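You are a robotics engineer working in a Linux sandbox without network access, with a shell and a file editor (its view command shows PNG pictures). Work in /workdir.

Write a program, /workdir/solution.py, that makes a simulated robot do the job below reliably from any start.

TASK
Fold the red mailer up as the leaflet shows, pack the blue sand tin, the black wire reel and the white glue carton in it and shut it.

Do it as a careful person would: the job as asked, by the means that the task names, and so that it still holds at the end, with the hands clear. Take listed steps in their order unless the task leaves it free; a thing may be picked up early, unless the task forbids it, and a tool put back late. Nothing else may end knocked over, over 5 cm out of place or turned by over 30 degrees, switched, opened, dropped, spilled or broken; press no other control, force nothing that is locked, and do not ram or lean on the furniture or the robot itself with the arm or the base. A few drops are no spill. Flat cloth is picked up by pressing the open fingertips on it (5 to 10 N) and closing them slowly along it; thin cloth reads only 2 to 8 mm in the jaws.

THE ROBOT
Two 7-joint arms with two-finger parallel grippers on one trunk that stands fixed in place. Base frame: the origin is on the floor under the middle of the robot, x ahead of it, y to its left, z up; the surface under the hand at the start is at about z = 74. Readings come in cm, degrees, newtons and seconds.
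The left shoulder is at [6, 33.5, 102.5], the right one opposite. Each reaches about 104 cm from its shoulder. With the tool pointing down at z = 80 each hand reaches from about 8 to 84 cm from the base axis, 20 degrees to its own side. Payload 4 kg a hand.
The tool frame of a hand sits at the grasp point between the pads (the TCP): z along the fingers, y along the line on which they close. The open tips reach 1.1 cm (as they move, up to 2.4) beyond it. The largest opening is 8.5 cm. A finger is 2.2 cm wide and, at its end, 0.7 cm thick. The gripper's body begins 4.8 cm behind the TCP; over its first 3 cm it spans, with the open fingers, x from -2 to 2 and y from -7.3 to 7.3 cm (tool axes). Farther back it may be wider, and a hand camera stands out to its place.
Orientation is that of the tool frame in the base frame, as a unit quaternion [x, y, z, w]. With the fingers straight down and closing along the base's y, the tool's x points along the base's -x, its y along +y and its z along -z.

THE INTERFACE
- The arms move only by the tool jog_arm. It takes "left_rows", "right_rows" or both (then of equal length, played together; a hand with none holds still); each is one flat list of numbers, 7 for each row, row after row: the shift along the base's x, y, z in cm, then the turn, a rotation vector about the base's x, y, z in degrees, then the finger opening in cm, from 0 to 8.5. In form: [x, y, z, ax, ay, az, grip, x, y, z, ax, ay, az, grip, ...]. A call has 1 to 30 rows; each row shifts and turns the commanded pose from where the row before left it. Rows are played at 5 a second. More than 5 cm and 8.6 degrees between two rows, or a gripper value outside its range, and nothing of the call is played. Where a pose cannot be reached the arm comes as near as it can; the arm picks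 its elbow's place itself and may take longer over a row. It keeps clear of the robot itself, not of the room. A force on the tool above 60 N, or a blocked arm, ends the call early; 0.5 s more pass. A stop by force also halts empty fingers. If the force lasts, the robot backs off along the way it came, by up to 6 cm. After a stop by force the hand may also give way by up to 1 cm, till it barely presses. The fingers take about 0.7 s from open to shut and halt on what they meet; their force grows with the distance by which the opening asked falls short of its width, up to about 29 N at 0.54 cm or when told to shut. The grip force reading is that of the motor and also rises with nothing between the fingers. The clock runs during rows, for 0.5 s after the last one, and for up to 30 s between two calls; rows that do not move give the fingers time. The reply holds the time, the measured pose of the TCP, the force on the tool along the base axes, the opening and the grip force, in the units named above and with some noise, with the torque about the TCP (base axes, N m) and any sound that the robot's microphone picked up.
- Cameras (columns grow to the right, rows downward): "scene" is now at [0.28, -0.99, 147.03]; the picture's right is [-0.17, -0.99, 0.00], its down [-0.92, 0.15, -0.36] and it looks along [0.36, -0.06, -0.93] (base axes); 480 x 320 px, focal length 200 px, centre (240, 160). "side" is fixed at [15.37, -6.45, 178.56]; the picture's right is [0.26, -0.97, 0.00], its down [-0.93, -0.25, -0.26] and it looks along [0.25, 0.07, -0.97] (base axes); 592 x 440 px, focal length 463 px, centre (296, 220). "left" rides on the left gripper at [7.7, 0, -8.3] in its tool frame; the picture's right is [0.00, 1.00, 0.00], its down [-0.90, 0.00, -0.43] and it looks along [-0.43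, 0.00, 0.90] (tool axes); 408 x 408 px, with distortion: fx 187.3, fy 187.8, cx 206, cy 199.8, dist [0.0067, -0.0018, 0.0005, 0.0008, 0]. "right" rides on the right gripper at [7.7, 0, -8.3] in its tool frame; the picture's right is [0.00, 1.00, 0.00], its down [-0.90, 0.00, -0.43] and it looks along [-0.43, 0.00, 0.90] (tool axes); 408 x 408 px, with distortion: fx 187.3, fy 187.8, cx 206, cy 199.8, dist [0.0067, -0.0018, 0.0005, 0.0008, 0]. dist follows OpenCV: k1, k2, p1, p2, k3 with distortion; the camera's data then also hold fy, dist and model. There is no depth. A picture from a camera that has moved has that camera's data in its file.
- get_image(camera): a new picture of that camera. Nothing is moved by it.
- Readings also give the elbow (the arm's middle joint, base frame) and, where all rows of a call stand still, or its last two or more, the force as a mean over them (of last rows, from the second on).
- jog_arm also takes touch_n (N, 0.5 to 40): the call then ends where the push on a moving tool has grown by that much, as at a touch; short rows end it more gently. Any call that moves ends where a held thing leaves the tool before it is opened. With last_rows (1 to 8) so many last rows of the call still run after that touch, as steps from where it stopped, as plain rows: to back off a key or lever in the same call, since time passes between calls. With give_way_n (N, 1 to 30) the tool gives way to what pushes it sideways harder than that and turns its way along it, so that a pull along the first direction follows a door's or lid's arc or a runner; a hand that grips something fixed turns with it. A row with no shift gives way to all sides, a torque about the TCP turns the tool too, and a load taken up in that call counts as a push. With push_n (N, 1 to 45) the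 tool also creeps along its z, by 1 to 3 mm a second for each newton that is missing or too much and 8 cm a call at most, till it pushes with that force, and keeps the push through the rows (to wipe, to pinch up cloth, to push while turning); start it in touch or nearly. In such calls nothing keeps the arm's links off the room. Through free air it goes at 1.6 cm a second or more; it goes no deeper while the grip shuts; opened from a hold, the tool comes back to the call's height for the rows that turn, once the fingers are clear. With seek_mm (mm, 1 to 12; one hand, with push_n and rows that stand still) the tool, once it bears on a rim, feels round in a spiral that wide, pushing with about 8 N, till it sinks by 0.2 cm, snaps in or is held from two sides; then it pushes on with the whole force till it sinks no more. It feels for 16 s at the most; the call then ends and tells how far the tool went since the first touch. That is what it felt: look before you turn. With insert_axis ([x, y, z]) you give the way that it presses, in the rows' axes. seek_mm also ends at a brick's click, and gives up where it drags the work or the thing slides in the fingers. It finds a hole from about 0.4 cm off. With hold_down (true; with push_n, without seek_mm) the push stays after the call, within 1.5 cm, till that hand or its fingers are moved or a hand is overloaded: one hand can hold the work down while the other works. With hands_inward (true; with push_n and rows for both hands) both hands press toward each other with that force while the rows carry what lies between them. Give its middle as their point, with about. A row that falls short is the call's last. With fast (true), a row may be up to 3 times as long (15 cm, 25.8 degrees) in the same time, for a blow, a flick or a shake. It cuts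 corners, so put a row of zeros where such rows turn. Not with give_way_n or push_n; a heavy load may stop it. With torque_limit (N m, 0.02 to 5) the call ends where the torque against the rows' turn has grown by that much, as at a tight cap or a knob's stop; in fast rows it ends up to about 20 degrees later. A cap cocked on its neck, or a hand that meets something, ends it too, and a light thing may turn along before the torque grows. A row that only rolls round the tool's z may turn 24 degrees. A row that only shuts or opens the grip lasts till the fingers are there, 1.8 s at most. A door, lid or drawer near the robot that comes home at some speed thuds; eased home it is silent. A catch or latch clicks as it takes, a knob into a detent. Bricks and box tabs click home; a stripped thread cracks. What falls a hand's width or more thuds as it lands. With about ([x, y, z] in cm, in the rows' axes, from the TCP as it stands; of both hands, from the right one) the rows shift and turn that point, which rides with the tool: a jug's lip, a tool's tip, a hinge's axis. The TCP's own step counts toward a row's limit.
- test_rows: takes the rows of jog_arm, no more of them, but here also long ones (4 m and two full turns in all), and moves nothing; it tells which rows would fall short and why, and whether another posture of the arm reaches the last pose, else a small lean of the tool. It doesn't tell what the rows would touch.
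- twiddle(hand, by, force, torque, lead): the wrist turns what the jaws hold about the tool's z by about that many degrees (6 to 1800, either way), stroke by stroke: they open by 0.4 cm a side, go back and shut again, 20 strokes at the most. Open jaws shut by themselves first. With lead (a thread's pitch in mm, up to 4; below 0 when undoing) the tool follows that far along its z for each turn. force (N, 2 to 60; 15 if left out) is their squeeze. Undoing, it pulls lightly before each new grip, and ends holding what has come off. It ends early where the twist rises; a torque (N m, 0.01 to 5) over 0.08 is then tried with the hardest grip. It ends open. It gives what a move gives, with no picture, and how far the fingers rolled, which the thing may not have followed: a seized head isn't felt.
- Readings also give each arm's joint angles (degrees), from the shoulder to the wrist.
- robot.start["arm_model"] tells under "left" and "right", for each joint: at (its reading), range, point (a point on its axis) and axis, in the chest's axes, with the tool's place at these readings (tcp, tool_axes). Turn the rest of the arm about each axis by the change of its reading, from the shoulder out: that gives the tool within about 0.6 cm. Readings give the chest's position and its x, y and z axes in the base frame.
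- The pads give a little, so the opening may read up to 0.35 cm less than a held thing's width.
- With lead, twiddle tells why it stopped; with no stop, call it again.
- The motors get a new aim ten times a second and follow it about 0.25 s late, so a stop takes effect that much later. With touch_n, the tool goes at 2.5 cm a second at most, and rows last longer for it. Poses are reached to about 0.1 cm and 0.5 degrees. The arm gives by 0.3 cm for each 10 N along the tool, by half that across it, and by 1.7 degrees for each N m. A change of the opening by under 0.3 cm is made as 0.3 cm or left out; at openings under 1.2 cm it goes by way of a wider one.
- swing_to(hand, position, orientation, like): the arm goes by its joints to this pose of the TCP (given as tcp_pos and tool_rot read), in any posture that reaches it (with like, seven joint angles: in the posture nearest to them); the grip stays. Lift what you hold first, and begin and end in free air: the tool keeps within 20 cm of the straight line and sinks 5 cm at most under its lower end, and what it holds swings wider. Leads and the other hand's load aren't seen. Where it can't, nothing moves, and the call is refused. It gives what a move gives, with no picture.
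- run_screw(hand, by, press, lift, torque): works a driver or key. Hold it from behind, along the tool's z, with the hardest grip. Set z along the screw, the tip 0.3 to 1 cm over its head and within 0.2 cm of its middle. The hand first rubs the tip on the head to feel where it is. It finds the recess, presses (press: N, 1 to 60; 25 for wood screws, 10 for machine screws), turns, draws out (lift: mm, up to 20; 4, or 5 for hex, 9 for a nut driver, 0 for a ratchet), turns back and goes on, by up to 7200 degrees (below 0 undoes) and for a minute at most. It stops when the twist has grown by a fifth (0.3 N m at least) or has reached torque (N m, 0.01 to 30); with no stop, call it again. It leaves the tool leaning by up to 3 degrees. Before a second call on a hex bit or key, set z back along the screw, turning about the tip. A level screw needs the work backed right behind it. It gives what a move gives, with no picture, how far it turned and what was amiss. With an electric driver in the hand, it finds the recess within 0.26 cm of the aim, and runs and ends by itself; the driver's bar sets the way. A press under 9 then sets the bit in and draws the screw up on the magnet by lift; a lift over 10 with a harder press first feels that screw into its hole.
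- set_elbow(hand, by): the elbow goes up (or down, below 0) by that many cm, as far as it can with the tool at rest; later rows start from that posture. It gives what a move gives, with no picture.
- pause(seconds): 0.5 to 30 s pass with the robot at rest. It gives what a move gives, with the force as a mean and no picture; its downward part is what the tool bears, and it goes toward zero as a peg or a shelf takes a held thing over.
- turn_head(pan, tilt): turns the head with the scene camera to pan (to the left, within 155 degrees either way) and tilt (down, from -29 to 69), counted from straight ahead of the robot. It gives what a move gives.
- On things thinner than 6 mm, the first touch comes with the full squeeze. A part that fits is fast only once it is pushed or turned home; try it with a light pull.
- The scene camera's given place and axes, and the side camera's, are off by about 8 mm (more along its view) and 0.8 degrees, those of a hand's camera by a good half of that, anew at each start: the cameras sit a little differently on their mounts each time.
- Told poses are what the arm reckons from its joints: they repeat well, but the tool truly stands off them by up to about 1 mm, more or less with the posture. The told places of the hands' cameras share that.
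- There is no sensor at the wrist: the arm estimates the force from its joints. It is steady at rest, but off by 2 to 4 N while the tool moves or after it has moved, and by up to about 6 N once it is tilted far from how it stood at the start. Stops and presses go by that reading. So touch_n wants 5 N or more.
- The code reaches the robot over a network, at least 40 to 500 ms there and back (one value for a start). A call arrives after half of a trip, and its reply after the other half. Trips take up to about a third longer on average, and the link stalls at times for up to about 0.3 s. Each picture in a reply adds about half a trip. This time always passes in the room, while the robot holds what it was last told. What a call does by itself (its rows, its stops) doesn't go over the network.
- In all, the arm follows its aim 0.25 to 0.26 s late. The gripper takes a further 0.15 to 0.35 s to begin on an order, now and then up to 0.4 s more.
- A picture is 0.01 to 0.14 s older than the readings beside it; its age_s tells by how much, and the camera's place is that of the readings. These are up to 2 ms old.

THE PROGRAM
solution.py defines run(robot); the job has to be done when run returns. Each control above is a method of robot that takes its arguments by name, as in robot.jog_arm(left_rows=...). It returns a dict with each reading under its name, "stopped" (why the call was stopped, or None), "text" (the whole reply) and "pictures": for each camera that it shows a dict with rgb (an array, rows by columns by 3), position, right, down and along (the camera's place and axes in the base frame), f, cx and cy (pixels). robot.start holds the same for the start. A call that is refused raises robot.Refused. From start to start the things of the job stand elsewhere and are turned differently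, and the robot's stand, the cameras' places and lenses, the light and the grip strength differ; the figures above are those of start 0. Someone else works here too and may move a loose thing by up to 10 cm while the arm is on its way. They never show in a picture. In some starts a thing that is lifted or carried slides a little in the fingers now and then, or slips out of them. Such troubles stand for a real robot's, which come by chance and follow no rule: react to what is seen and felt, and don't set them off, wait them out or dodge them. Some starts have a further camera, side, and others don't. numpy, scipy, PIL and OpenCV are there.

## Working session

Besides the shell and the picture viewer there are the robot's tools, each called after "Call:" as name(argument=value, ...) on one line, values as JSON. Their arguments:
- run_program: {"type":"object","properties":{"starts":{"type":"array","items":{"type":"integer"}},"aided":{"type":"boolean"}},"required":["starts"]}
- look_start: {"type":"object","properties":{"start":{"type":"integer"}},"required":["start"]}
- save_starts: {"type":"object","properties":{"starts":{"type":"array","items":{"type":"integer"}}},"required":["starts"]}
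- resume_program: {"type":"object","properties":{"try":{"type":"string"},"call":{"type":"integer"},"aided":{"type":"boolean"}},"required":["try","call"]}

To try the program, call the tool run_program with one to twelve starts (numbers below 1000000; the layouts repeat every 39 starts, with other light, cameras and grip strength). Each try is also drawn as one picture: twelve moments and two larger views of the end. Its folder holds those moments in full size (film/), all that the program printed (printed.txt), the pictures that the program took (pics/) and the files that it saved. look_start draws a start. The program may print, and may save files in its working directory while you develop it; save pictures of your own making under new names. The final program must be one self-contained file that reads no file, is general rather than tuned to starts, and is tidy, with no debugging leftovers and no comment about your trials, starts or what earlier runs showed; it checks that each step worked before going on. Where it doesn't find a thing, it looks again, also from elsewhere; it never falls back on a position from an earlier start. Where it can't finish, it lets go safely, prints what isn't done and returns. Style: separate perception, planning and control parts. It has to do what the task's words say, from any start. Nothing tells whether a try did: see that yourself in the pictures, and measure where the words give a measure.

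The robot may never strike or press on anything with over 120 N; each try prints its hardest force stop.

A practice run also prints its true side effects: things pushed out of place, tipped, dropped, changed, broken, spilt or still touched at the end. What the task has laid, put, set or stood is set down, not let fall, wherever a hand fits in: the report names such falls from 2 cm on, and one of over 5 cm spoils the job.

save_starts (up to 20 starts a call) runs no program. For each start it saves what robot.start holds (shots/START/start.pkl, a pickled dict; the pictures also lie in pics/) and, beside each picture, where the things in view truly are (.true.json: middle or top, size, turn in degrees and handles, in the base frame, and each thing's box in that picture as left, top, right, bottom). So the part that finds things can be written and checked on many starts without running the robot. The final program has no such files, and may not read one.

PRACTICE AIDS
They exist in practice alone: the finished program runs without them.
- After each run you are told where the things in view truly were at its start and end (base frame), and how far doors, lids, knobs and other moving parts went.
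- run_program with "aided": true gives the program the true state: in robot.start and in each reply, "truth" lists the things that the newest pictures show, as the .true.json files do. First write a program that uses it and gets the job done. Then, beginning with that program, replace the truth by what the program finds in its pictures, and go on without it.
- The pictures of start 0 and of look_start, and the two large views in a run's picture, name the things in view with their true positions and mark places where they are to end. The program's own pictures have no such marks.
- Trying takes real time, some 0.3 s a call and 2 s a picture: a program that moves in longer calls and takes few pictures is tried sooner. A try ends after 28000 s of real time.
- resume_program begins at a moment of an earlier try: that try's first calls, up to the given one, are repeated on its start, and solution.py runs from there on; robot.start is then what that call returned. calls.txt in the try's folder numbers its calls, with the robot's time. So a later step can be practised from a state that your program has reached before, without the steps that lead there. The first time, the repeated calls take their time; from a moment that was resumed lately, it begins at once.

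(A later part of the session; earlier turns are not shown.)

```bash
cd /workdir; grep -v '^    [0-9 ]' runs/031_start34/log.txt | head -120
```

```text
[0] find the mailer t=0
   t=11 swing left [-21  45  -9  56 -32  90 -33] off 0
   t=22 swing right [  2  40   0  65 -41  77 -42] off 2
 cal q=0.95 [-0.06  0.25  0.07 -0.07  0.26  0.34] [-0.09  0.1   0.86 -0.18  0.23  0.18] [-0.04  0.19 -0.14]
 room 49.0 96.0 -14.0 78.0
[1] fold the front wall up t=31
   t=50 STOP stopped in row 9 (right hand): the force on the tool passed its limit 
Backing off: stopped in row 9 (right hand): the force on the tool passed its limit at 60 N (the readings are from after the stop); the commanded pose is now the measured one
 see2 t=61 (63.8,10.1,-25) q=0.96 err(-0.03,0.17,-0.4) fw=-2/0
   t=79 Q6 left 12 STOP stopped in row 7 (right hand): the force on the tool passed its limit 
Backing off: stopped in row 7 (right hand): the force on the tool passed its limit at 60 N (the readings are from after the stop); the commanded pose is now the measured one
 see2 t=88 (64.3,10.0,-25) q=0.97 err(0.01,0.14,-0.2) fw=-2/0
 see2 t=112 (65.0,10.0,-24) q=0.98 err(-0.06,0.24,-0.3) fw=2/5
   t=129 Q6 left 12 STOP stopped in row 7 (right hand): the force on the tool passed its limit 
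Backing off: stopped in row 7 (right hand): the force on the tool passed its limit at 60 N (the readings are from after the stop); the commanded pose is now the measured one
 see2 t=141 (65.7,10.0,-24) q=0.97 err(-0.00,0.16,0.3) fw=5/8
   t=159 STOP stopped in row 6 (right hand): the force on the tool passed its limit 
Backing off: stopped in row 6 (right hand): the force on the tool passed its limit at 60 N (the readings are from after the stop); the commanded pose is now the measured one
 see2 t=170 (66.4,10.0,-23) q=0.96 err(0.02,0.15,0.5) fw=3/5
Backing off: it did not work in 5 tries
 see2 t=173 (66.4,10.0,-23) q=0.97 err(0.03,0.18,0.5) fw=3/5 lfe=1/0 rfe=0/0
 see2 t=198 (66.8,10.1,-24) q=0.97 err(-0.04,0.17,0.5) fw=25/25
 see2 t=233 (66.9,10.3,-25) q=0.96 err(0.03,0.18,0.5) fw=98/96 lfe=-44/-44 rfe=-44/-44
[2] fold the back wall up t=233
 see2 t=252 (55.6,12.1,0) q=0.95 err(-0.00,0.22,0.2) fw=92/88
 see2 t=283 (55.5,12.2,1) q=0.92 err(-0.10,0.20,-0.2) b=-1/-1 fw=89/85 bw=29/28
   t=287 swing left [  2  33  33  76 -47  95  34] off 2
   t=301 STOP stopped in row 4 (right hand): the held thing left the tool; the comma
   t=305 STOP stopped in row 3 (right hand): the held thing left the tool; the comma
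 see2 t=310 (51.8,11.2,17) q=0.91 err(-0.05,0.13,0.5) b=-0/-0 bw=48/47
 see2 t=328 (55.5,12.2,-0) q=0.94 err(-0.07,0.15,-0.1) fw=89/85
   t=366 STOP stopped in row 3 (right hand): the held thing left the tool; the comma
 see2 t=371 (55.5,12.3,0) q=0.93 err(-0.01,0.16,0.3) fw=69/66 bw=100/99 lbe=-42/-42 rbe=-43/-42
[3] fold the ears in with the right hand t=371
 see2 t=397 (55.6,12.3,180) q=0.93 err(0.03,0.18,0.1) fw=87/85
 see1 t=406 (55.6,12.1,181) q=0.84 err(-0.03,0.15,0.7) 
 see2 t=454 (55.5,12.3,180) q=0.97 err(0.05,0.20,0.4) bw=91/88 lfe=86/87 lbe=87/88
[4] fold the ears in with the left hand t=454
 see1 t=464 (55.7,12.3,180) q=0.82 err(-0.04,0.22,0.2) 
   t=468 swing left [-25  32 -13  74 -27  84  19] off 1
 see2 t=517 (55.8,11.9,180) q=0.96 err(0.11,0.19,0.5) bw=90/88 rfe=-45/-45 rbe=86/83
 see1 t=527 (55.7,11.9,180) q=0.79 err(-0.06,0.28,0.0) 
 see2 t=575 (55.9,11.6,180) q=0.95 err(0.13,0.24,0.2) bw=88/87 rfe=86/84 rbe=86/87
[5] roll a side wall with the left hand t=575
 see1 t=585 (56.0,11.7,180) q=0.80 err(0.03,0.19,-0.2) 
   t=633 heard: click, click
 see2 t=642 (56.1,11.2,180) q=0.94 err(0.09,0.10,-0.1) row=88/90 rwt=90/85 riw=90/94
[6] roll a side wall with the right hand t=642
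 see1 t=652 (56.2,11.2,180) q=0.75 err(0.07,0.07,0.0) 
   t=656 swing right [ 22  30  21  78 -47  77   9] off 1
   t=703 heard: click, click
 see2 t=711 (56.2,11.7,180) q=0.92 err(-0.00,0.12,-0.1) low=90/90 lwt=90/83 liw=90/96
[7] pack the blue sand tin t=711
  tin c0.15 [51.9 13.6 74.3] s=0.00 err[-16.    45.82  -0.67]
 see2 t=729 (55.8,2.6,180) q=0.92 err(0.07,0.15,0.1) fw=89/90 lwt=90/83 liw=90/96
  tin c0.2 [ 68.  -32.1  75. ] s=0.85 err[0.1  0.1  0.05]
  reel c0.2 [ 67.  -24.5  75. ] s=0.63 err[0.1 0.2 0. ]
  carton c0.2 [ 66.  -17.5  75. ] s=0.80 err[0.1 0.1 0. ] -2
  tin c0.1 [ 67.8 -32.   75. ] s=0.85 err[-0.1   0.2   0.05]
 see2 t=766 (55.8,2.6,180) q=0.94 err(0.09,0.15,0.1) lwt=90/83 liw=90/96
  tin c0.15 [53.3  6.4 74.3] s=0.97 err[0.08 0.2  0.03]
[8] pack the black wire reel t=766
  reel c0.15 [52.4 -1.9 74.3] s=0.00 err[-14.51  22.85  -0.72]
  reel c0.2 [ 67.  -24.5  75. ] s=0.61 err[0.1 0.2 0. ]
  carton c0.2 [ 66.  -17.5  75. ] s=0.80 err[0.1 0.1 0. ] -2
  reel c0.1 [ 66.8 -24.6  75. ] s=0.76 err[-0.1  0.1  0. ]
 see2 t=804 (55.8,2.6,180) q=0.94 err(0.09,0.17,0.1) lwt=90/83 liw=90/96
  reel c0.15 [53.4  0.1 74.3] s=0.72 err[-0.05  0.21 -0.02]
[9] pack the white glue carton t=804
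  carton c0.15 [56.5  3.7 74.3] s=0.02 err[-9.41 21.32 -0.72] -50
  tin c0.2 [ 67.  -17.7  75. ] s=0.15 err[ 13.8  -24.2    0.75]
  reel c0.2 [ 64.2 -20.1  75. ] s=0.17 err[ 10.7 -20.    0.7]
  carton c0.2 [ 66.  -17.5  75. ] s=0.80 err[0.1 0.1 0. ] -2
  carton c0.1 [ 65.8 -17.4  75. ] s=0.82 err[-0.1  0.2  0. ] -2
 see2 t=843 (55.8,2.6,180) q=0.95 err(0.11,0.16,0.0) lwt=90/83 liw=90/96
  carton c0.15 [58.3  2.8 74.3] s=0.91 err[ 0.11  0.21 -0.02] -1
[10] fold the tuck flap t=843
 see2 t=860 (55.9,12.1,180) q=0.95 err(0.07,0.19,0.3) fw=90/90 lwt=90/83 liw=90/96
 see1 t=869 (55.8,12.1,180) q=0.73 err(0.03,0.15,-0.1) lwt=90/83 liw=90/96
   t=872 swing left [-32  34 -27  74 -20  82  13] off 1
 see2 t=900 (55.9,11.8,180) q=0.95 err(0.10,0.10,0.3) tf=53/56 lwt=90/83 liw=90/96
[11] fold a wing with the left hand t=900
 see1 t=909 (56.0,11.7,180) q=0.76 err(0.08,0.13,0.5) lwt=90/83 liw=90/96
 see2 t=940 (55.9,11.4,181) q=0.96 err(0.02,0.17,-0.3) lwt=90/83 liw=90/96 rlw=92/88
[12] fold a wing with the right hand t=940
 see1 t=949 (55.9,11.4,181) q=0.78 err(0.03,0.24,-0.2) liw=90/96
 see2 t=980 (56.0,11.7,181) q=0.97 err(0.01,0.16,-0.0) llw=94/89 lwt=90/83 liw=90/96
[13] shut the lid t=980
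 see2 t=1001 (59.6,20.2,270) q=0.91 err(0.10,0.20,-0.1) fw=88/89 lwt=90/83
   t=1006 swing left [-13  41  25  58 -45 103  32] off 0
 see2 t=1040 (59.5,20.1,270) q=0.92 err(0.02,0.10,0.2) lid=90/91 tf=85/88 llw=89/89 lwt=90/83 rlw=89/89
DONE t=1040
```

```bash
cd /workdir; cat src/a_head.py src/d_control.py
```

```text
"""Folds the red mailer up, packs the tin, the reel and the carton in it, and shuts it.

The parts: the things (shapes and frames), perception (pictures to places and fold angles),
planning (places to paths), control (paths to rows), and the job (steps, checks and repeats).
Lengths are in cm, angles in degrees, forces in N.
"""
import re
from collections import namedtuple
from contextlib import suppress
from functools import partial

import cv2
import numpy as np
from scipy.spatial.transform import Rotation

# ======================================================================================
# The things
# ======================================================================================

X, Y, Z = np.eye(3)
HANDS = {'left': 1, 'right': -1}
OTHER = {'left': 'right', 'right': 'left'}
TABLE = 74.0

# The mailer's die-cut, in its own frame: origin under the middle of the base, x toward the lid.
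CARD = 0.28
SKIN = CARD / 2
DEPTH, WIDTH = 5.65, 9.33           # half sizes of the base
END_WALL, SIDE_WALL, WALL_TOP, INNER_WALL = 5.8, 5.8, 0.67, 5.55
EAR_CREASE, WING_CREASE = 9.0, 8.21
LID, TUCK = 10.96, 5.08
RIM = SKIN + END_WALL               # height of the lid's crease when the walls stand
FLAP_REACH = 22.3                   # of the flat side flaps, from the middle of the base
LID_REACH = 28.6                    # of the flat lid with its tuck flap

Panel = namedtuple('Panel', 'parent outline hinge axis')
Item = namedtuple('Item', 'length width height round')
GOODS = {'blue sand tin': Item(5.0, 5.0, 3.1, True),
         'black wire reel': Item(4.8, 4.8, 2.6, True),
         'white glue carton': Item(6.6, 3.2, 2.6, False)}
BOARD = 1.0                         # thickness of the board that the goods come on


class Trouble(Exception):
    """A step didn't go as planned."""


class Touched(Trouble):
    """A hand that was feeling its way met something."""


class Slipped(Trouble):
    """What the fingers should hold isn't in them."""


def cos_sin(angle):
    return np.cos(np.radians(angle)), np.sin(np.radians(angle))


def turn_about(axis, angle=1.0):
    """The rotation matrix for a turn about an axis, or for a rotation vector."""
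    return cv2.Rodrigues(np.radians(angle) * np.asarray(axis, float))[0]


def turn_between(start, goal):
    """The rotation vector that takes one orientation to another."""
    return Rotation.from_matrix(goal @ start.T).as_rotvec(degrees=True)


def wrapped(angle):
    return (angle + 180) % 360 - 180


def die_cut():
    """The panels of the blank, parents first. A positive angle folds a panel up, or rocks the base back."""
    def strip(x0, x1, y0, y1):
        return np.array([(x0, y0), (x1, y0), (x1, y1), (x0, y1)])

    lid = DEPTH + END_WALL
    tuck = lid + LID
    top = WIDTH + SIDE_WALL
    inner = top + WALL_TOP
    ear = np.array([(5.98, 9.0), (11.27, 9.0), (11.27, 11.8), (9.7, 14.15), (5.98, 14.15)])
    wing = np.array([(11.8, 8.21), (12.4, 9.7), (13.7, 11.3), (15.2, 12.4), (16.8, 13.1), (20.1, 13.1),
                     (21.75, 8.21)])
    half_tuck = np.array([(0, 7.65), (3.6, 7.65), (4.65, 7.2), (TUCK, 6.1)]) + (tuck, 0)
    inner_wall = np.array([(-5.3, 0), (5.3, 0), (5.05, INNER_WALL), (-5.05, INNER_WALL)]) + (0, inner)
    panels = {
        'base': Panel('table', strip(-DEPTH, DEPTH, -WIDTH, WIDTH), DEPTH * X, Y),
        'front wall': Panel('base', strip(-lid, -DEPTH, -EAR_CREASE, EAR_CREASE), -DEPTH * X, Y),
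        'back wall': Panel('base', strip(DEPTH, lid, -EAR_CREASE, EAR_CREASE), DEPTH * X, -Y),
        'lid': Panel('back wall', strip(lid, tuck, -WING_CREASE, WING_CREASE), lid * X, -Y),
        'tuck flap': Panel('lid', np.vstack([half_tuck, half_tuck[::-1] * (1, -1)]), tuck * X, -Y)}
    for side, sign in HANDS.items():
        for name, parent, outline, crease in (
                ('front ear', 'front wall', ear * (-1, 1), EAR_CREASE),
                ('back ear', 'back wall', ear, EAR_CREASE),
                ('lid wing', 'lid', wing, WING_CREASE),
                ('outer wall', 'base', strip(-DEPTH, DEPTH, WIDTH, top), WIDTH),
                ('wall top', f'{side} outer wall', strip(-5.3, 5.3, top, inner), top),
                ('inner wall', f'{side} wall top', inner_wall, inner)):
            panels[f'{side} {name}'] = Panel(parent, outline * (1, sign), crease * sign * Y, sign * X)
    return panels


PANELS = die_cut()
FOLDS = list(PANELS)


def place_panels(mailer):
    """The axes and origins of all panels, for a mailer given by x, y, heading and fold angles."""
    placed = {'table': (turn_about(Z, mailer['heading']), np.array([mailer['x'], mailer['y'], TABLE + SKIN]))}
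    for name, panel in PANELS.items():
        axes, origin = placed[panel.parent]
        folded = axes @ turn_about(panel.axis, mailer[name])
        placed[name] = folded, origin + (axes - folded) @ panel.hinge
    return [np.array(part) for part in zip(*(placed[name] for name in PANELS))]



# ======================================================================================
# Control
# ======================================================================================

ROWS_PER_CALL, ROWS_PER_SECOND = 30, 5
ELBOW_UP = np.array([40.0, 25, 0, 90, 0, 65, 0])        # joint angles from which postures are sought
ELBOW_LIMITS = np.array([-39.0, 112.0])                 # the lowest y and z that an elbow should take
HEAD_ROOM = 12.0                                        # from an elbow to the mast that bears the head
AMPLE_EASE = 10.0
FREE_AIR = TABLE + 24                                   # above the standing lid


class ArmModel:
    """The kinematics of one arm, from the joint axes that the robot tells."""

    def __init__(self, start, hand):
        model, chest = start['arm_model'][hand], np.array(start['chest axes'], float)
        self.zero, self.ranges = np.array(model['at'], float), np.array(model['range'], float)
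        self.points = model['point'] @ chest + start['chest position']
        self.joint_axes = model['axis'] @ chest
        self.joint_axes /= np.linalg.norm(self.joint_axes, axis=1, keepdims=True)
        self.tcp = model['tcp'] @ chest + start['chest position']
        self.tool = Rotation.from_matrix((model['tool_axes'] @ chest).T).as_matrix()

    def forward(self, joints):
        """The tool's place and axes at these joint angles, and each joint's place and axis."""
        turn, shift, points, axes = np.eye(3), np.zeros(3), [], []
        for point, axis, angle in zip(self.points, self.joint_axes, joints - self.zero):
            points.append(turn @ point + shift)
            axes.append(turn @ axis)
            turn = turn @ turn_about(axis, angle)
            shift = points[-1] - turn @ point
        return turn @ self.tcp + shift, turn @ self.tool, np.array(points), np.array(axes)

    def solve(self, joints, pose, steps, elbow_pull=np.zeros(3)):
        """The joint angles that reach a pose with the least motion, the elbow drawn along elbow_pull."""
        for _ in range(steps):
            place, tool, points, axes = self.forward(joints)
            miss = np.concatenate([(pose.place - place) / 30, np.radians(turn_between(tool, pose.axes))])
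            slopes = np.vstack([np.cross(axes, place - points).T / 30, axes.T])
            inverse = slopes.T @ np.linalg.inv(slopes @ slopes.T + 1e-4 * np.eye(6))
            pull = np.cross(axes, points[3] - points) @ elbow_pull * (np.arange(7) < 3)
            change = inverse @ miss + 0.01 * (pull - inverse @ slopes @ pull)
            joints = joints + np.degrees(change) * 0.3 / max(np.abs(change).max(), 0.3)
        return joints

    def ease(self, joints):
        """How far a posture is from being cramped: a joint near its end, or the elbow low or far out."""
        to_ends = np.minimum(joints - self.ranges[:, 0], self.ranges[:, 1] - joints)[[0, 2, 4, 5, 6]]
        return min(to_ends.min() - 10, 2 * (self.forward(joints)[2][3, 1:] - ELBOW_LIMITS).min())

    def least_ease(self, joints, poses):
        """The least ease on the way through these poses; a straight wrist or an elbow at the head lessens it too."""
        least = AMPLE_EASE
        for pose in poses:
            joints = self.solve(joints, pose, 6)
            from_mast = np.hypot(*self.forward(joints)[2][3, :2])
            least = min(least, self.ease(joints), (joints[5] - 5) / 2, from_mast - HEAD_ROOM)
        return least

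    def best_posture(self, pose, ahead=()):
        """The joint angles for a pose, with the elbow up, from which the poses ahead are reached most easily."""
        postures = [wrapped(self.solve(ELBOW_UP, pose, 200, Z + outward * HANDS[pose.hand] * Y))
                    for outward in (0.15, 0, 0.3, -0.15, -0.3)]
        return max(postures, key=lambda joints: self.least_ease(joints, [pose, *ahead]))

    def easy_rows(self, joints, poses):
        """How many of these poses the arm follows before its posture gets cramped."""
        before = self.ease(joints)
        for count, pose in enumerate(poses):
            joints = self.solve(joints, pose, 3)
            now = self.ease(joints)
            if now < min(0, before - 0.3):
                return count
            before = now
        return len(poses)


def pose_between(start, goal, share):
    axes = turn_about(turn_between(start.axes, goal.axes), share) @ start.axes
    return goal._replace(place=start.place + share * (goal.place - start.place), axes=axes)


def row_between(start, goal):
    return np.concatenate([goal.place - start.place, turn_between(start.axes, goal.axes), [goal.grip]])


def gap_between(first, second):
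    return sum(np.linalg.norm(first[hand].place - second[hand].place) for hand in HANDS)


def fill_in(start, waypoints, move):
    """The poses of both hands, row by row, through the waypoints."""
    track = []
    for goal in waypoints:
        rows = np.array([row_between(start[hand], goal[hand]) for hand in HANDS])
        length = max(np.linalg.norm(rows[:, :3], axis=1).max() / move.step,
                     np.linalg.norm(rows[:, 3:6], axis=1).max() / move.turn)
        count = max(int(np.ceil(length - 0.03)), 1)
        track += [{hand: pose_between(start[hand], goal[hand], (i + 1) / count) for hand in HANDS} for i in range(count)]
        start = goal
    return track


class Arms:
    """Plays moves on the robot, and keeps track of what the hands were told since they were last parked."""

    def __init__(self, robot):
        self.robot, self.readings, self.clicks = robot, robot.start, 0
        self.models = {hand: ArmModel(robot.start, hand) for hand in HANDS}
        self.aims = {hand: self.pose(hand) for hand in HANDS}
        self.trail, self.floors = [self.aims], dict.fromkeys(HANDS, 0.0)

    def call(self, control, **arguments):
        try:
            reply = getattr(self.robot, control)(**arguments)
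        except self.robot.Refused as refusal:
            raise Trouble(f'the robot refused: {refusal}') from refusal
        self.readings = {**self.readings, **reply}
        self.clicks += sum(line.count('click') for line in reply['text'].splitlines() if line.startswith('heard'))
        return reply

    def view(self, camera):
        return View(camera, self.call('get_image', camera=camera)['pictures'][camera])

    def opening(self, hand):
        return float(np.clip(self.readings[f'{hand}_gripper_width'], 0, 8.5))

    def joints(self, hand):
        return np.array(self.readings[f'{hand}_joint angles'], float)

    def pose(self, hand):
        axes = Rotation.from_quat(self.readings[f'{hand}_tool_rot']).as_matrix()
        grip = self.opening(hand)
        return Pose(hand, np.array(self.readings[f'{hand}_tcp_pos'], float), axes, grip * (grip > 1.2))

    def park(self, *poses):
        """Goes to poses in free air, by the joints if the straight way fails, and sets the aims right there."""
        try:
            self.play([Move(*poses)])
        except Trouble as trouble:
            print(f'Going another way: {trouble}')
            self.back_off()
            for pose in poses:
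                self.swing(pose, self.models[pose.hand].best_posture(pose))
        self.aims = {**self.aims, **{pose.hand: self.pose(pose.hand)._replace(grip=pose.grip) for pose in poses}}
        self.trail, self.floors = [self.aims], dict.fromkeys(HANDS, 0.0)

    def swing(self, pose, joints):
        reply = self.call('swing_to', hand=pose.hand, position=pose.place.tolist(),
                          orientation=Rotation.from_matrix(pose.axes).as_quat().tolist(), like=joints.tolist())
        self.aims = {**self.aims, pose.hand: self.pose(pose.hand)._replace(grip=self.aims[pose.hand].grip)}
        if reply['stopped']:
            raise Trouble(reply['stopped'])

    def get_ready(self, hand, ahead):
        """Changes the posture of an arm where it stands, if that makes the poses ahead easier to reach."""
        model = self.models[hand]
        enough = model.least_ease(self.joints(hand), ahead) + 3
        if enough < AMPLE_EASE:
            joints = model.best_posture(self.aims[hand], ahead)
            if model.least_ease(joints, ahead) > enough:
                self.swing(self.aims[hand], joints)

    def play(self, moves):
        moves = list(moves)
        for hand in HANDS:
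            ahead = [pose for pose in poses_of(moves) if pose.hand == hand]
            if ahead and self.aims[hand].place[2] > FREE_AIR:
                self.get_ready(hand, ahead)
        for move in moves:
            self.make(move)

    def make(self, move):
        paths = [[raised(pose, max(self.floors[pose.hand] - pose.place[2], 0)) for pose in path] for path in move.paths]
        waypoints = [{**self.aims, **{path[0].hand: path[min(i, len(path) - 1)] for path in paths}}
                     for i in range(max(map(len, paths)))]
        (self.press if move.press else self.follow)(waypoints, move)

    def follow(self, waypoints, move):
        waypoints = waypoints + waypoints[-1:] * round(move.wait * ROWS_PER_SECOND)
        while waypoints:
            track = fill_in(self.aims, waypoints, move)
            waypoints = track[self.jog(self.uncramped(track[:ROWS_PER_CALL]), move):]

    def press(self, waypoints, move):
        """Goes on row by row while the force is under the move's limit; till it is parked, the hand goes no lower."""
        hand = move.paths[0][0].hand
        for row in fill_in(self.aims, waypoints, move):
            if np.linalg.norm(self.readings[f'{hand}_contact_force']) < move.press:
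                self.jog([row], move)
        self.floors[hand] = self.aims[hand].place[2]
        if move.wait:
            self.call('pause', seconds=move.wait)

    def uncramped(self, track):
        """The first part of a track that the arms follow at ease; an elbow is moved if that part is too short."""
        def easy_rows():
            return min((self.models[hand].easy_rows(self.joints(hand), [row[hand] for row in track]), hand)
                       for hand in HANDS)

        count, hand = easy_rows()
        if count < min(3, len(track)):
            if self.aims[hand].place[2] > FREE_AIR:
                self.get_ready(hand, [row[hand] for row in track])
            else:
                self.call('set_elbow', hand=hand, by=20.0)
            count = max(easy_rows()[0], 4)
        return track if count >= len(track) else track[:count - 1]

    def jog(self, track, move):
        """Plays a track in one call, and tells how many of its rows are done."""
        rows = {hand: np.array([row_between(a[hand], b[hand]) for a, b in zip([self.aims] + track, track)])
                for hand in HANDS}
        busy = {path[0].hand for path in move.paths} | {hand for hand in HANDS if np.abs(rows[hand][:, :6]).max() > 1e-3}
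        arguments = {f'{hand}_rows': rows[hand].round(5).ravel().tolist() for hand in busy}
        reply = self.call('jog_arm', **arguments, **({'touch_n': move.touch} if move.touch else {}))
        stop = reply['stopped']
        row = re.search(r'row (\d+)', stop or '')
        done = int(row[1]) if row else len(track)
        self.trail += track[:done]
        if not stop and 'out of reach' not in reply['text']:
            self.aims = track[-1]
            return done
        self.aims = {hand: self.pose(hand)._replace(grip=track[done - 1][hand].grip) for hand in HANDS}
        if not stop:
            if gap_between(self.aims, track[-1]) > 2.5:
                raise Trouble('a hand fell short')
            return done
        if 'as much as was asked' in stop:
            raise Touched('a hand met something')
        if 'held thing left' not in stop:
            raise Trouble(stop)
        if move.laden:
            raise Slipped('the fingers lost their hold')
        return done

    def retrace(self):
        """Goes back the way that the hands came, from the row nearest to where they stand."""
        way = self.trail[::-1]
        while len(way) > 1 and gap_between(self.aims, way[1]) <= gap_between(self.aims, way[0]):
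            way.pop(0)
        self.play([Move(*([row[hand] for row in way] for hand in HANDS))])

    def back_off(self):
        """Opens the fingers a little, and draws both hands back along themselves and then up."""
        paths = []
        for hand in HANDS:
            pose = self.pose(hand)
            low = pose.place[2] < FREE_AIR
            pose = pose._replace(grip=min(self.opening(hand) + 1.3, 8.5))
            back = pose.place - 7 * low * pose.axes[:, 2]
            paths.append([pose] * 4 + [pose._replace(place=back),
                                       pose._replace(place=np.append(back[:2], max(back[2], TABLE + 27)))])
        self.play([Move(*paths, step=2)])

    def recover(self, trouble):
        """Gets the hands clear: back along their way if they can, else straight up."""
        ways = [self.back_off] if isinstance(trouble, Slipped) else [self.retrace, self.back_off]
        for way in ways:
            with suppress(Trouble):
                return way()
```

```bash
cd /workdir; sed -n 1,290p src/c_plan.py
```

```text
# ======================================================================================
# Planning
# ======================================================================================

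FINGER_SIDE, FINGER_BACK = 1.1, 0.6     # from the middle of the shut tips to their faces
WRIST = 31.0                            # behind the TCP
SHOULDERS = {hand: np.array([6.0, 33.5 * sign, 102.5]) for hand, sign in HANDS.items()}
EASY_REACH = 28.0, 70.0                 # from shoulder to wrist
UPPER_ARM, FOREARM = 42.0, 31.4
PLATE = 18.2                            # the least x for a finger on the table, ahead of the robot's plate
LOW_GRIP, HIGH_GRIP = 2.3, 3.5          # on the front wall of the empty and of the packed mailer
DEEP = -4.0                             # an aim under the table, for a hand that stops by its force
CLEAR = 8.0                             # the height at which the goods pass over the walls

Pose = namedtuple('Pose', 'hand place axes grip')
Berth = namedtuple('Berth', 'x y tilt lean')
BERTHS = {'blue sand tin': Berth(2.3, -3.9, 8, 12),
          'black wire reel': Berth(2.3, 2.7, -2, 12),
          'white glue carton': Berth(-2.7, 0.0, 0, -5)}


class Move:
    """Paths that the hands follow together, waypoint by waypoint, in rows of at most step cm and turn degrees.

    It ends with a wait of so many seconds. With touch, meeting that force is a trouble; with laden, losing
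    what the fingers hold is one. With press, the hand goes no further than where it bears that force.
    """

    def __init__(self, *paths, step=4.0, turn=8.0, wait=0.0, touch=None, laden=False, press=None):
        self.paths = [[path] if isinstance(path, Pose) else path for path in paths]
        self.step, self.turn, self.wait = step, turn, wait
        self.touch, self.laden, self.press = touch, laden, press


def tool_axes(turn, lean):
    """Fingers down, the camera turned away from +x, and the wrist leant toward +x and +y."""
    return turn_about(X, -lean[1]) @ turn_about(Y, lean[0]) @ turn_about(Z, turn) @ turn_about(X, 180)


def tip_reach(grip):
    """How far the fingertips stand beyond the TCP at this opening."""
    return np.sqrt(5.75 ** 2 - (grip / 2 - 0.57) ** 2) - 3.32


def leading_corner(axes, way):
    """From the middle of the shut tips to their corner that leads when they move this way."""
    return axes[:, :2] @ (np.clip(6 * (way @ axes[:, :2]), -1, 1) * (FINGER_SIDE, FINGER_BACK))


class Frame:
    """Makes a hand's poses from places of its fingertips in the mailer's frame.

    Unless told otherwise, the frame is mirrored so that +y is the side of the mailer next to that hand.
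    """

    def __init__(self, mailer, hand, mirror=None):
        self.hand = hand
        self.mirror = mirror or HANDS[hand] * (1 if abs(wrapped(mailer['heading'])) < 90 else -1)
        self.origin = np.array([mailer['x'], mailer['y'], TABLE])
        self.axes = turn_about(Z, mailer['heading'])

    def __call__(self, tip, turn=0, lean=(0, 0), grip=0.0, lead=None, pitch=0):
        """With lead, tip is the place of the corner that leads that way; pitch turns the tool about y."""
        axes = turn_about(Y, pitch) @ tool_axes(turn, lean)
        tip = np.asarray(tip, float) - (0 if lead is None else leading_corner(axes, lead))
        flip = np.diag([1, self.mirror, 1])
        axes = self.axes @ flip @ axes @ flip
        return Pose(self.hand, self.origin + self.axes @ flip @ tip - tip_reach(grip) * axes[:, 2], axes, grip)


def reach_margin(poses):
    """By how much the worst of these poses lies within easy reach, the upper arm short of upright."""
    wrists = np.array([pose.place - WRIST * pose.axes[:, 2] - SHOULDERS[pose.hand] for pose in poses])
    spans, from_above = np.linalg.norm([wrists, wrists - UPPER_ARM * Z], axis=2)
    return min(spans.min() - EASY_REACH[0], EASY_REACH[1] - spans.max(), from_above.min() - FOREARM - 8)


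def easier(plan):
    """Of the plans for the two hands, the one that the arms reach better."""
    return max((list(plan(hand)) for hand in HANDS), key=lambda moves: reach_margin(poses_of(moves)))


def lookout(spot, hand, turn=0, outward=35, distance=30.0):
    """A pose from which the hand's camera sees a spot, leant ahead or back as far as the arm needs it."""
    at = Frame({**spot, 'heading': 0}, hand)
    poses = [at(4 * Z - distance * tool_axes(turn, (ahead, outward))[:, 2], turn, (ahead, outward))
             for ahead in sorted(range(-35, 21, 5), key=abs)]
    return max(poses, key=lambda pose: min(reach_margin([pose]), 0))


def poses_of(moves):
    return [pose for move in moves for path in move.paths for pose in path]


def work_place(room, heading):
    """Where on the table the arms reach the mailer well, and its flaps have room."""
    behind = LID_REACH + 2 if heading == 0 else WIDTH
    ahead = WIDTH + 1 if heading == 270 else DEPTH + 1
    return {'x': max(min(49.0, room.far - behind), room.near + ahead),
            'y': max(room.right + FLAP_REACH + 2.5, 12.0), 'heading': heading}


def within_reach(place, y_limit, poses):
    """The place, moved toward y_limit as far as the arms need it to reach the poses that go with it."""
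    places = [{**place, 'y': y} for y in np.linspace(place['y'], y_limit, 7)]
    return max(places, key=lambda place: min(reach_margin(poses(place)), 0))


def packing_place(room):
    return within_reach(work_place(room, 180), room.right + 16,
                        lambda place: [pose for name in GOODS for pose in way_in(place, name, 0)])


def shutting_place(room):
    return within_reach(work_place(room, 270), 24, lambda place: poses_of(shut_lid(place)))


# ---------------------------------------------------------------- front and back wall

def bear_down(pose, force):
    """Presses on the card with a force, however much the arm gives where it stands."""
    return Move(pose, step=0.25, press=force)


def on_base(at, x, z=DEEP):
    """The pose that holds the base down, in line with the push on the front wall."""
    return at((x, 2.5, z), lean=(10, 40), lead=-Z)


def edge_is_free(mailer):
    """Whether a finger can stand on the table in front of the blank, clear of the robot's own plate."""
    return all(Frame(mailer, hand)((-13.3, -2.5, 0)).place[0] > PLATE for hand in HANDS)


def draw_away(mailer):
    """Presses on the blank and draws it away from the robot and the goods; it follows about half of the way."""
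    at = Frame({**mailer, 'heading': 0}, 'left')
    yield Move([at((-1, -4, z), lean=(10, 20), lead=-Z) for z in (10, 0.8)])
    yield Move([at((x, y, -0.5), lean=(10, 20), lead=-Z) for x, y in ((-1, -4), (-1, 1), (3, 6))], step=1)
    yield Move([at((3, 6, z), lean=(10, 20), lead=-Z) for z in (0.8, 10)])


def lift_front_wall(mailer, hand, squeeze):
    """Holds the base down, and lifts the front wall by friction on its edge until the crease gives."""
    at, aid = Frame(mailer, hand), Frame(mailer, OTHER[hand])

    def on_edge(angle, depth, lean, height=SKIN + 0.08):
        (c, s), (u, v) = cos_sin(angle), cos_sin(lean)
        x = -DEPTH - (END_WALL - depth) * c - FINGER_SIDE * u + height * v
        z = SKIN + (END_WALL - depth * (angle > 20)) * s - FINGER_SIDE * v - height * u
        return at((x, -2.5, z), lean=(-lean, 0))

    yield Move([at((-13.3, -2.5, z)) for z in (10, 0.8)], [on_base(aid, 2, z) for z in (10, 0.8)])
    yield Move(at((-13.1, -2.5, -0.05)), on_base(aid, 1.4, -0.7), step=0.6)
    yield bear_down(on_base(aid, 1.4), 38)
    yield Move([on_edge(0, 0, 0), on_edge(0, squeeze, 1.5 * squeeze)],
               [on_base(aid, 1.4), on_base(aid, 1.4 - 0.4 * squeeze)], step=0.4)
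    yield Move([on_edge(angle, depth, lean) for angle, depth, lean in (
        (2, squeeze, 7), (4, squeeze, 12), (6, squeeze, 16), (9, squeeze, 18), (13, squeeze, 18), (18, squeeze, 18),
        (25, squeeze, 16), (32, squeeze, 14), (40, 1.8, 10), (50, 1.4, 5), (58, 1.0, 0))], wait=1)
    yield Move([at((-13, -2.5, 4.7)), at((-13, -2.5, 5)), at((-12, 5, 14))],
               [on_base(aid, 1.4, z) for z in (DEEP, 0.8, 10)])


def fold_front_wall(mailer, hand):
    """Presses the front wall so far over the base that it springs back to upright."""
    at, aid = Frame(mailer, hand), Frame(mailer, OTHER[hand])

    def on_edge(angle, depth=0.8, drop=1.3):
        c, s = cos_sin(angle)
        return at((-DEPTH - (END_WALL - depth) * c - FINGER_SIDE, 5, END_WALL * s - drop))

    def on_face(angle, depth=0.2):
        c, s = cos_sin(angle)
        push = np.array([s, 0, c])
        return at((-DEPTH - 4.7 * c, 5, SKIN + 4.7 * s) + (depth - SKIN) * push, lead=push)

    yield Move([at((-13.6, 5, z)) for z in (10, 0.8)], [on_base(aid, 2, z) for z in (10, 0.8)])
    yield Move(at((-13.4, 5, 0.2)), on_base(aid, 1.4, -0.7), step=0.6)
    yield bear_down(on_base(aid, 1.4), 27)
    yield Move([on_edge(12, 0.7, 1.05), *map(on_edge, range(22, 93, 10)), *map(on_face, range(100, 151, 10))])
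    yield Move([on_face(160), on_face(165, 1.3)], step=0.4, press=30, wait=6)
    yield Move([*map(on_face, range(150, 89, -10)), at((-9.5, 5, 4.7)), at((-9.5, 7, 13))])
    yield Move([on_base(aid, 1.4, 0.8), on_base(aid, 2, 12)])


def front_wall_middle(mailer):
    """Where open fingers come down to have the front wall between them, however it leans."""
    return -DEPTH - 0.7 * END_WALL * cos_sin(mailer['front wall'])[0]


def crease_back_wall(mailer, hand):
    """Holds the back wall down, and swings the base up by the front wall until the crease gives."""
    at, aid = Frame(mailer, hand), Frame(mailer, OTHER[hand])

    def on_back_wall(y, z):
        return aid((9.8, y, z), lean=(0, 35), lead=-Z)

    def swung(angle):
        (c, s), (u, v) = cos_sin(angle), cos_sin(angle / 4)
        return at((DEPTH - 2 * DEPTH * c + 2.06 * v, 3, SKIN + 2 * DEPTH * s + 2.06 * u), -90, (angle / 4, 0))

    yield Move(at((front_wall_middle(mailer), 3, 12), -90, grip=5), on_back_wall(12, 14))
    yield Move(at((front_wall_middle(mailer), 3, 3.5), -90, grip=5), touch=15)
    yield Move(swung(0), on_back_wall(9, 6), wait=0.8)
    yield Move([on_back_wall(5, z) for z in (4, 0.8, -0.9)])
    yield Move([swung(angle) for angle in range(10, 71, 10)], wait=3, laden=True)
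    yield Move([on_back_wall(5, 1), on_back_wall(18, 8), on_back_wall(22, 16)], laden=True)
    yield Move([swung(angle) for angle in range(60, -1, -10)], laden=True)
    yield Move(at((-DEPTH, 3, 3.5), -90, grip=4), wait=0.4)
    yield Move(at((-DEPTH, 5, 13), -90, grip=4))


def behind_lid(at, angle, radius=12.2, y=11.2, lean=55, turn=-80, depth=0.0):
    """The pose that pushes the lid and back wall, raised by this angle, from behind; at first by a wing."""
    c, s = cos_sin(angle)
    push, lean = np.array([-s, 0, c]), (-8 * (lean > 25), lean)
    depth -= SKIN + leading_corner(tool_axes(turn, lean), push) @ push
    return at((DEPTH + radius * c, y, SKIN + radius * s) + depth * push, turn, lean)


def raise_back_wall(mailer, hand):
    """Holds the base down, and sweeps the lid up from below a wing."""
    at, aid = Frame(mailer, hand), Frame(mailer, OTHER[hand])

    def beside_wall(z):
        return aid((-2, 7.5, z), 90, (-5, 33), lead=-Z)

    yield Move([at((0, 22, 16), -90, (-8, 30)), at((17, 20, 8), -90, (-8, 55)), at((17.5, 17, 1.8), -90, (-8, 55))],
               [aid((-2, 16, 16), 90, (0, 30)), *map(beside_wall, (10, 0.8, -0.5))])
    yield bear_down(beside_wall(DEEP), 24)
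    yield Move([at((17.5, 10.8, 1.8), -90, (-8, 55)), *(behind_lid(at, angle) for angle in range(20, 109, 8))], wait=2)
    yield Move([*(behind_lid(at, angle) for angle in range(100, 39, -10)), behind_lid(at, 40, y=20)])
    yield Move([behind_lid(at, 45, y=22), at((2, 24, 20), -60, (0, 35))], [beside_wall(3), beside_wall(12)])


def fold_back_wall(mailer, hand):
    """Holds a side flap down, slides down behind the lid, and presses the back wall over the base."""
    at, aid = Frame(mailer, hand), Frame(mailer, OTHER[hand])

    def on_flap(z):
        return aid((-2.5, 14.6, z), 90, (0, 35), 3.6, lead=-Z)

    way = [*(behind_lid(at, angle, turn=np.interp(angle, (70, 120), (-80, 0))) for angle in range(40, 126, 10)),
           behind_lid(at, 128, 8.3, 7.6, 42, 0), behind_lid(at, 132, 5.8, 5.5, 30, 0),
           *(behind_lid(at, angle, 4.3, 4, 15, 0) for angle in (135, 142, 150))]
    yield Move([at((2, 24, 20), -60, (0, 35)), behind_lid(at, 35, y=21), behind_lid(at, 35)],
               [on_flap(z) for z in (12, 1.2, -0.5)])
    yield bear_down(on_flap(DEEP), 27)
    yield Move(way, step=2.5)
    yield Move([behind_lid(at, 158, 4.2, 4, 15, 0), behind_lid(at, 165, 4.2, 4, 15, 0, 1.4)], step=0.4, press=30, wait=8)
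    yield Move([*way[:2:-1], at((13, 20, 14), -60, (-8, 45))], step=2.5)
    yield Move(at((2, 24, 20), -40, (0, 30)), on_flap(12))


def carry(mailer, hand, goal, room, height):
    """Takes the mailer by its front wall to a goal; it turns where its flaps are clear of other things."""
    start, end = (np.array([place[key] for key in PLACE], float) for place in (mailer, goal))
    end[2] = start[2] + wrapped(end[2] - start[2] - 45) + 45
    x, y = max(start[0], min(end[0], room.far - FLAP_REACH - 2)), max(start[1], end[1])
    stations = np.array([start, (start[0], y, start[2]), (x, y, start[2]), (x, y, end[2]), end])
    if abs(end[2] - start[2]) < 45:
        stations = stations[[0, 1, 4]]
    turn = min((-90, 90), key=lambda turn: abs(wrapped((start[2] + end[2]) / 2 + turn + 30 * HANDS[hand])))

    def held(place, lift=0.0, grip=0.0, x=-DEPTH):
        return Frame(dict(zip(PLACE, place)), hand, 1)((x, 0, height + lift), turn, grip=grip)

    sign = HANDS[OTHER[hand]]
    aside = {'x': end[0], 'y': sign * max(sign * start[1] + 5, sign * end[1] + 11)}
    wall = front_wall_middle(mailer)
    yield Move([held(start, 11, 4.5, -7), held(start, 5, 4.5, wall)], lookout(aside, OTHER[hand], outward=25))
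    yield Move(held(start, 1.2, 4.5, wall), touch=15)
    yield Move(held(start, -0.1), wait=0.8)
    yield Move([held(place) for a, b in zip(stations, stations[1:])
                for place in np.linspace(a, b, 2 + int(abs(b[2] - a[2]) / 5))[1:]], step=2, turn=5, laden=True)
    yield Move(held(end, 1.0, 3.5), wait=0.6)
    yield Move([held(end, 5, 3.5), held(end, 11, 3.5, -7), lookout(goal, hand)])


# ---------------------------------------------------------------- ears and side walls

def on_front_wall(at, height, lift=0.0, grip=0.0, roll=0, x=-DEPTH):
    """The pose that holds the front wall while the other hand works; open, it comes and goes along itself."""
    return at((x - max(lift - 11, 0) * 0.3, 2 + 0.3 * lift * (grip > 0), height + lift), 90, (0, 18 + roll), grip)


def take_hold(mailer, hand, height):
    at, wall = Frame(mailer, hand), front_wall_middle(mailer)
```

```bash
cd /workdir; sed -n 290,545p src/c_plan.py
```

```text
    at, wall = Frame(mailer, hand), front_wall_middle(mailer)
    yield Move([on_front_wall(at, height, lift, 4.5, x=wall) for lift in (22, 11, 5)])
    yield Move(on_front_wall(at, height, 1.2, 4.5, x=wall), touch=15)
    yield Move(on_front_wall(at, height), wait=0.8)


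def let_go(mailer, hand, height):
    at = Frame(mailer, hand)
    yield Move(on_front_wall(at, height, 1.2, 3.5), wait=0.4)
    yield Move([on_front_wall(at, height, lift, 3.5) for lift in (11, 22)])


def fold_ears(mailer, hand):
    """Sweeps both ears of one side so far in that they spring back to the side wall's line."""
    at = Frame(mailer, hand)
    for end, lean in ((1, (-20, 28)), (-1, (0, 28))):
        def on_ear(angle):
            c, s = cos_sin(angle)
            push = np.array([-end * c, -s, 0])
            touch = (end * (DEPTH - 4.3 * s), EAR_CREASE + 4.3 * c, 1.5) - SKIN * push
            return at(touch - leading_corner(tool_axes(90, lean), push) * (1, 1, 0), 90, lean)

        yield Move([at(tip, 90, lean) for tip in ((0, 20, 11), (end * 11.5, 18, 8), (end * 11.5, 13.4, 1.5))], step=3)
        yield Move([on_ear(angle) for angle in np.linspace(0, 154, 16)], step=1.5, wait=5)
        yield Move([*map(on_ear, range(140, 59, -10)), at((0, 16, 4), 90, lean), at((0, 19, 10), 90, lean)], step=2)
    yield Move(at((-2, 22, 17), 150, (0, 25)))


def right_back_wall(at):
    """Nudges the back wall upright by a wing; while it leans out, its ears stand in the way of the side walls."""
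    def behind_wing(x, y):
        return at((x, y, 12.5), 150, (0, 55), lead=-X)

    yield Move([behind_wing(10, 20), behind_wing(10, 11.5)], step=3)
    yield Move(behind_wing(4.4, 11.5), step=1, wait=1)
    yield Move([behind_wing(7, 11.5), behind_wing(7, 19)], step=2)


def roll_side_wall(mailer, hand):
    """Scoops a side flap up, which the holding hand raises a little, rolls it over the ears and pinches it shut."""
    at, held = Frame(mailer, hand), Frame(mailer, OTHER[hand])

    def middle(y, z, lean=0.0, grip=0.0, x=-0.5):
        return at((x, y, z), 180, (0, lean), grip)

    def corner(y, z, lean, x):
        u, v = cos_sin(lean)
        return middle(y + FINGER_BACK * u, z - FINGER_BACK * v, lean, 0, x)

    def under_flap(angle):
        c, s = cos_sin(angle)
        radius = np.interp(angle, (65, 87), (10.9, 7.9))
        return corner(WIDTH + radius * c + SKIN * s, SKIN + radius * s - SKIN * c,
                      np.interp(angle, (15, 33), (36, 45)), np.interp(angle, (40, 80), (-3.5, -1.5)))

    def past_wall_top(angle, radius=1.4, lean=45):
        c, s = cos_sin(91 + angle)
        radius += WALL_TOP
        return corner(WIDTH - 0.1 + radius * c + SKIN * s, RIM + radius * s - SKIN * c, lean, -1.5)

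    def astride(angle, grip=None, radius=3.4):
        """The inner finger bears on the inner wall, which points this way; the outer one backs the outer wall."""
        c, s = cos_sin(angle)
        lean = min(20, (270 - angle) * 0.35)
        across = np.array(cos_sin(-lean))
        touch = (WIDTH, RIM) + WALL_TOP * np.array(cos_sin(min(angle, 182))) + radius * np.array([c, s])
        touch += SKIN * np.array([s, -c]) + FINGER_BACK * across * (angle < 180 - lean)
        grip = (WIDTH + 0.17 - touch[0]) / across[0] if grip is None else grip
        return middle(*(touch + grip / 2 * across), lean, grip)

    def pinch(y, z, lean=0):
        return middle(y, z, lean, 1.0)._replace(grip=0.0)

    yield from right_back_wall(at)
    yield Move(middle(24, 12, 30, 0, -3.5))
    yield Move(corner(22.5, 2.2, 36, -3.5), on_front_wall(held, LOW_GRIP, 2.5, roll=4), step=2)
    yield Move(corner(20.3, 2.2, 36, -3.5), step=1.5)
    yield Move(on_front_wall(held, LOW_GRIP), step=0.7)
    yield Move([under_flap(angle) for angle in (17, 25, 33, 41, 49, 57, 65, 72, 78, 83, 87, 90)], step=1.5)
    yield Move([past_wall_top(angle) for angle in range(10, 61, 10)], step=0.3, wait=0.6)
    yield Move([past_wall_top(60, 2.3, 35), astride(148, 0)], step=0.5)
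    yield Move([astride(148, 0.6 * i) for i in range(1, 8)], wait=0.4)
    yield Move([*(astride(angle, 4.3) for angle in (160, 170, 180)), *map(astride, (190, 200, 210))], step=0.35, turn=3)
    yield Move([astride(angle, radius=np.interp(angle, (210, 250), (3.4, 4.9))) for angle in range(215, 251, 5)],
               step=0.25, turn=3)
    yield Move(middle(8.6, 1.15, 0, 1.8)._replace(grip=0.0), step=0.3, wait=0.8)
    yield Move([pinch(8.8, 1.3, 4), pinch(9, 1.3), pinch(9, 1.15)], step=0.3, turn=2, wait=0.4)
    yield Move(middle(9, 1.4, 0, 3.2), wait=0.6)
    yield Move(middle(9, 8, 0, 3.2))
    yield from seat_side_wall(mailer, hand, 0.0)


def seat_side_wall(mailer, hand, x):
    """Presses on the top of a rolled side wall, so that its tabs click into their slots."""
    at = Frame(mailer, hand)
    yield Move([at((x, 8.55, z), 180) for z in (10, 7)], step=2.5)
    yield Move(at((x, 8.55, 5.1), 180), step=0.3, wait=0.6)
    yield Move([at((x, 8.55, 10), 180), at((-2, 20, 18), 170, (0, 20))])


# ---------------------------------------------------------------- the goods

def item_pose(name, bottom, axes, grip):
    """The pose that holds an item with these axes at this place, leant as its berth needs it."""
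    lean = BERTHS[name].lean
    tool = axes @ tool_axes(0, (lean, 0))
    tip = bottom + axes @ (-0.75 * np.tan(np.radians(lean)), 0, 1.1)
    return Pose('right', tip - tip_reach(GOODS[name].length) * tool[:, 2], tool, grip)


def berth_place(mailer, name, x=None, y=None):
    """The middle of an item's berth, or of another place in the mailer's frame."""
    berth, at = BERTHS[name], Frame(mailer, 'right')
    return at.origin + at.axes @ (berth.x if x is None else x, berth.y if y is None else y, CARD)


def berth_pose(mailer, name, lift, grip, x=None, y=None):
    """The pose that holds an item over its berth, tilted so that the hand clears the side wall."""
    tilt = BERTHS[name].tilt
    lift += GOODS[name].length / 2 * abs(cos_sin(tilt)[1])
    axes = turn_about(Z, mailer['heading'] + 180) @ turn_about(X, tilt)
    return item_pose(name, berth_place(mailer, name, x, y) + lift * Z, axes, grip)


def grasp_pose(name, found, turn, lift):
    return item_pose(name, found.place + lift * Z, turn_about(Z, turn), min(GOODS[name].length + 1.8, 8.5))


def grasp_turn(name, found, neighbours):
    """The hand's turn for taking an item: within reach, clear of its neighbours, and not far from straight."""
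    def merit(turn):
        pose = grasp_pose(name, found, turn, 4)
        tips = [found.place + sign * (pose.grip / 2 + 0.4) * pose.axes[:, 1] for sign in (-1, 1)]
        gaps = [np.linalg.norm((tip - place)[:2]) for tip in tips for place in neighbours]
        margin = reach_margin([pose, *hover_poses(name, found, turn)])
        return min([5.0] + gaps) + min(margin, 0) - abs(turn - 20) / 150

    turns = range(-90, 151, 10) if GOODS[name].round else found.heading + np.array([-90, 90, 270])
    return max((turn for turn in turns if -95 <= turn <= 150), key=merit)


def search_spots(mailer, room):
    """Places to look for the goods from: beside the mailer first, then all round it."""
    x, y = room.near + 18, room.right - 10
    return [{'x': x + dx, 'y': y + dy} for dx, dy in ((0, 0), (8, -6), (-8, -6))] + [
        {'x': mailer['x'] + 8, 'y': mailer['y'] - 5}]


def raised(pose, lift):
    return pose._replace(place=pose.place + lift * Z)


def hover_poses(name, found, turn):
    """Two poses over an item, so far apart that their pictures tell how high it stands."""
    pose = grasp_pose(name, found, turn, 11)
    return [pose._replace(place=pose.place + shift * pose.axes[:, 1]) for shift in (-5, 5)]


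def pick_up(name, found, turn):
    shut = grasp_pose(name, found, turn, 0)._replace(grip=GOODS[name].length - 0.5)
    yield Move(grasp_pose(name, found, turn, 3.5))
    yield Move(grasp_pose(name, found, turn, 0), step=0.6, touch=12)
    yield Move(shut, wait=0.8)
    yield Move(raised(shut, TABLE + CLEAR - found.place[2]), step=2, laden=True)


def way_in(mailer, name, grip):
    """The way of an item in over the side wall, well away from the lid, to above its berth."""
    return [berth_pose(mailer, name, CLEAR, grip, -2.7, 21), berth_pose(mailer, name, CLEAR, grip, -2.7),
            berth_pose(mailer, name, CLEAR, grip)]


def lower(pose):
    """Lowers a held item to where it is to stand, ever more slowly, feeling for what lies below."""
    yield Move([raised(pose, lift) for lift in (4, 3.4, 2.8, 2.2, *np.linspace(1.8, 0, 7))], step=1, touch=10, laden=True)


def release(mailer, name, pose):
    free = pose._replace(grip=GOODS[name].length + 0.6)
    yield Move(free, wait=0.6)
    yield Move([raised(free, 4), *way_in(mailer, name, free.grip)[::-1]], step=3)


# ---------------------------------------------------------------- the lid

def fold_tuck_flap(mailer, hand):
    """Grips the tuck flap from the side and bends it; the spring that is left will hold the lid shut."""
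    at = Frame(mailer, hand)

    def on_flap(angle, y=6.0, grip=0.0):
        c, s = cos_sin(angle)
        return at((DEPTH - 3.2 * s, y, RIM + LID + 3.2 * c), 90, (0, 82), grip, pitch=-angle)

    yield Move([at((3, 22, 22), 120, (0, 45), 5), on_flap(0, 14, 5)])
    yield Move(on_flap(0, 6, 5), step=2)
    yield Move(on_flap(0), wait=0.8)
    yield Move([on_flap(angle) for angle in np.linspace(8, 112, 14)], turn=6)
    yield Move([on_flap(angle) for angle in np.linspace(104, 60, 7)])
    yield Move(on_flap(60, grip=2.5), wait=0.6)
    yield Move([on_flap(60, 16, 2.5), at((6, 21, 20), 100, (0, 55))])


def fold_wing(mailer, hand):
    """Sweeps a wing in and pinches it against the lid, so that it springs back to square."""
    at = Frame(mailer, hand)
    u, v = cos_sin(70)

    def on_wing(angle, out=0.0):
        c, s = cos_sin(angle)
        x = DEPTH - 3.6 * s + SKIN * c + FINGER_BACK * np.clip((100 - angle) / 20, 0, 1)
        grip = min(4.3, DEPTH + 0.2 - x) if angle > 100 else 4.3
        y = WING_CREASE + 3.6 * c + SKIN * s + out
        return at((x + grip / 2, y + FINGER_SIDE * u, 10.3 - FINGER_SIDE * v), 90, (0, 70), grip)

    yield Move([at((7, 22, 17), 120, (0, 50)), on_wing(-25, 8), on_wing(-25)], step=3)
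    yield Move([on_wing(angle) for angle in range(-10, 101, 10)], step=0.7)
    yield Move([on_wing(angle) for angle in np.linspace(107, 158, 8)], step=0.3, wait=4)
    yield Move([*map(on_wing, (148, 138, 128, 118, 108, 100, 80)), on_wing(70, 4)], step=0.7)
    yield Move([on_wing(70, 9), at((0, 23, 18), 140, (0, 40))])


def shut_lid(mailer):
    """One finger on the lid and one on the tuck flap steer both in, while the other hand backs the mailer."""
    at, aid = Frame(mailer, 'left', 1), Frame(mailer, 'right', 1)

    def astride(gape, bend, on_lid, on_flap, slack=0.0, lift=0.0, spread=0.0):
        """The lid gapes and its flap is bent by these angles; the fingers touch them so far from their crease."""
        lid, flap = (np.array([-c, s]) for c, s in (cos_sin(gape), cos_sin(gape - bend)))
        crease = (DEPTH, RIM) + LID * lid
        upper = crease - on_lid * lid + SKIN * np.array([lid[1], -lid[0]])
        lower = crease + on_flap * flap + SKIN * np.array([flap[1], -flap[0]])
        across = (upper - lower) / np.linalg.norm(upper - lower)
        upper, lower = upper + slack * across, lower - spread * across
        x, z = (upper + lower) / 2
        lean = -np.degrees(np.arctan2(across[1], across[0]))
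        return at((x, 0, z + lift), 90, (lean, 0), np.linalg.norm(upper - lower))

    def backing(x, z, lean=55):
        return aid((x, 0, z), 90, (lean, 0), lead=-X)

    stages = np.array([(90, 55, 0.3, 3.9, 1.0, 1.5), (87, 65, 0.8, 3.9, 1.0, 0), (85, 85, 1.5, 3.9, 1.0, 0),
                       (85, 104, 2.5, 3.9, 0.3, 0), (70, 108, 2.8, 3.8, 0, 0), (50, 116, 3.2, 3.6, 0, 0),
                       (33, 124, 3.6, 3.2, 0, 0), (22, 120, 3.6, 2.7, 0, 0), (14, 110, 3.3, 1.9, 0, 0)])
    yield Move([backing(20, 16, 30), backing(12, 5), backing(DEPTH + SKIN, 3)], step=3)
    yield Move([astride(*stages[0, :5], 7), astride(*stages[0])], step=3)
    yield Move([astride(*stage) for a, b in zip(stages, stages[1:]) for stage in np.linspace(a, b, 7)[1:]],
               step=0.8, turn=4, wait=0.4)
    yield Move([astride(*stages[-1], 0.4 * i) for i in range(1, 9)], wait=0.4)
    yield Move([astride(gape, 96 + gape, 3.3, 1.2 + 0.05 * gape, spread=3.2) for gape in (11, 8, 5, 2, 0, -2, -4)],
               step=0.5, wait=4)
    yield Move([astride(-4, 92, 3.3, 1.0, lift=lift, spread=3.2) for lift in (1, 8)],
               [backing(8, 3.5), backing(20, 16, 30)], step=2)
```

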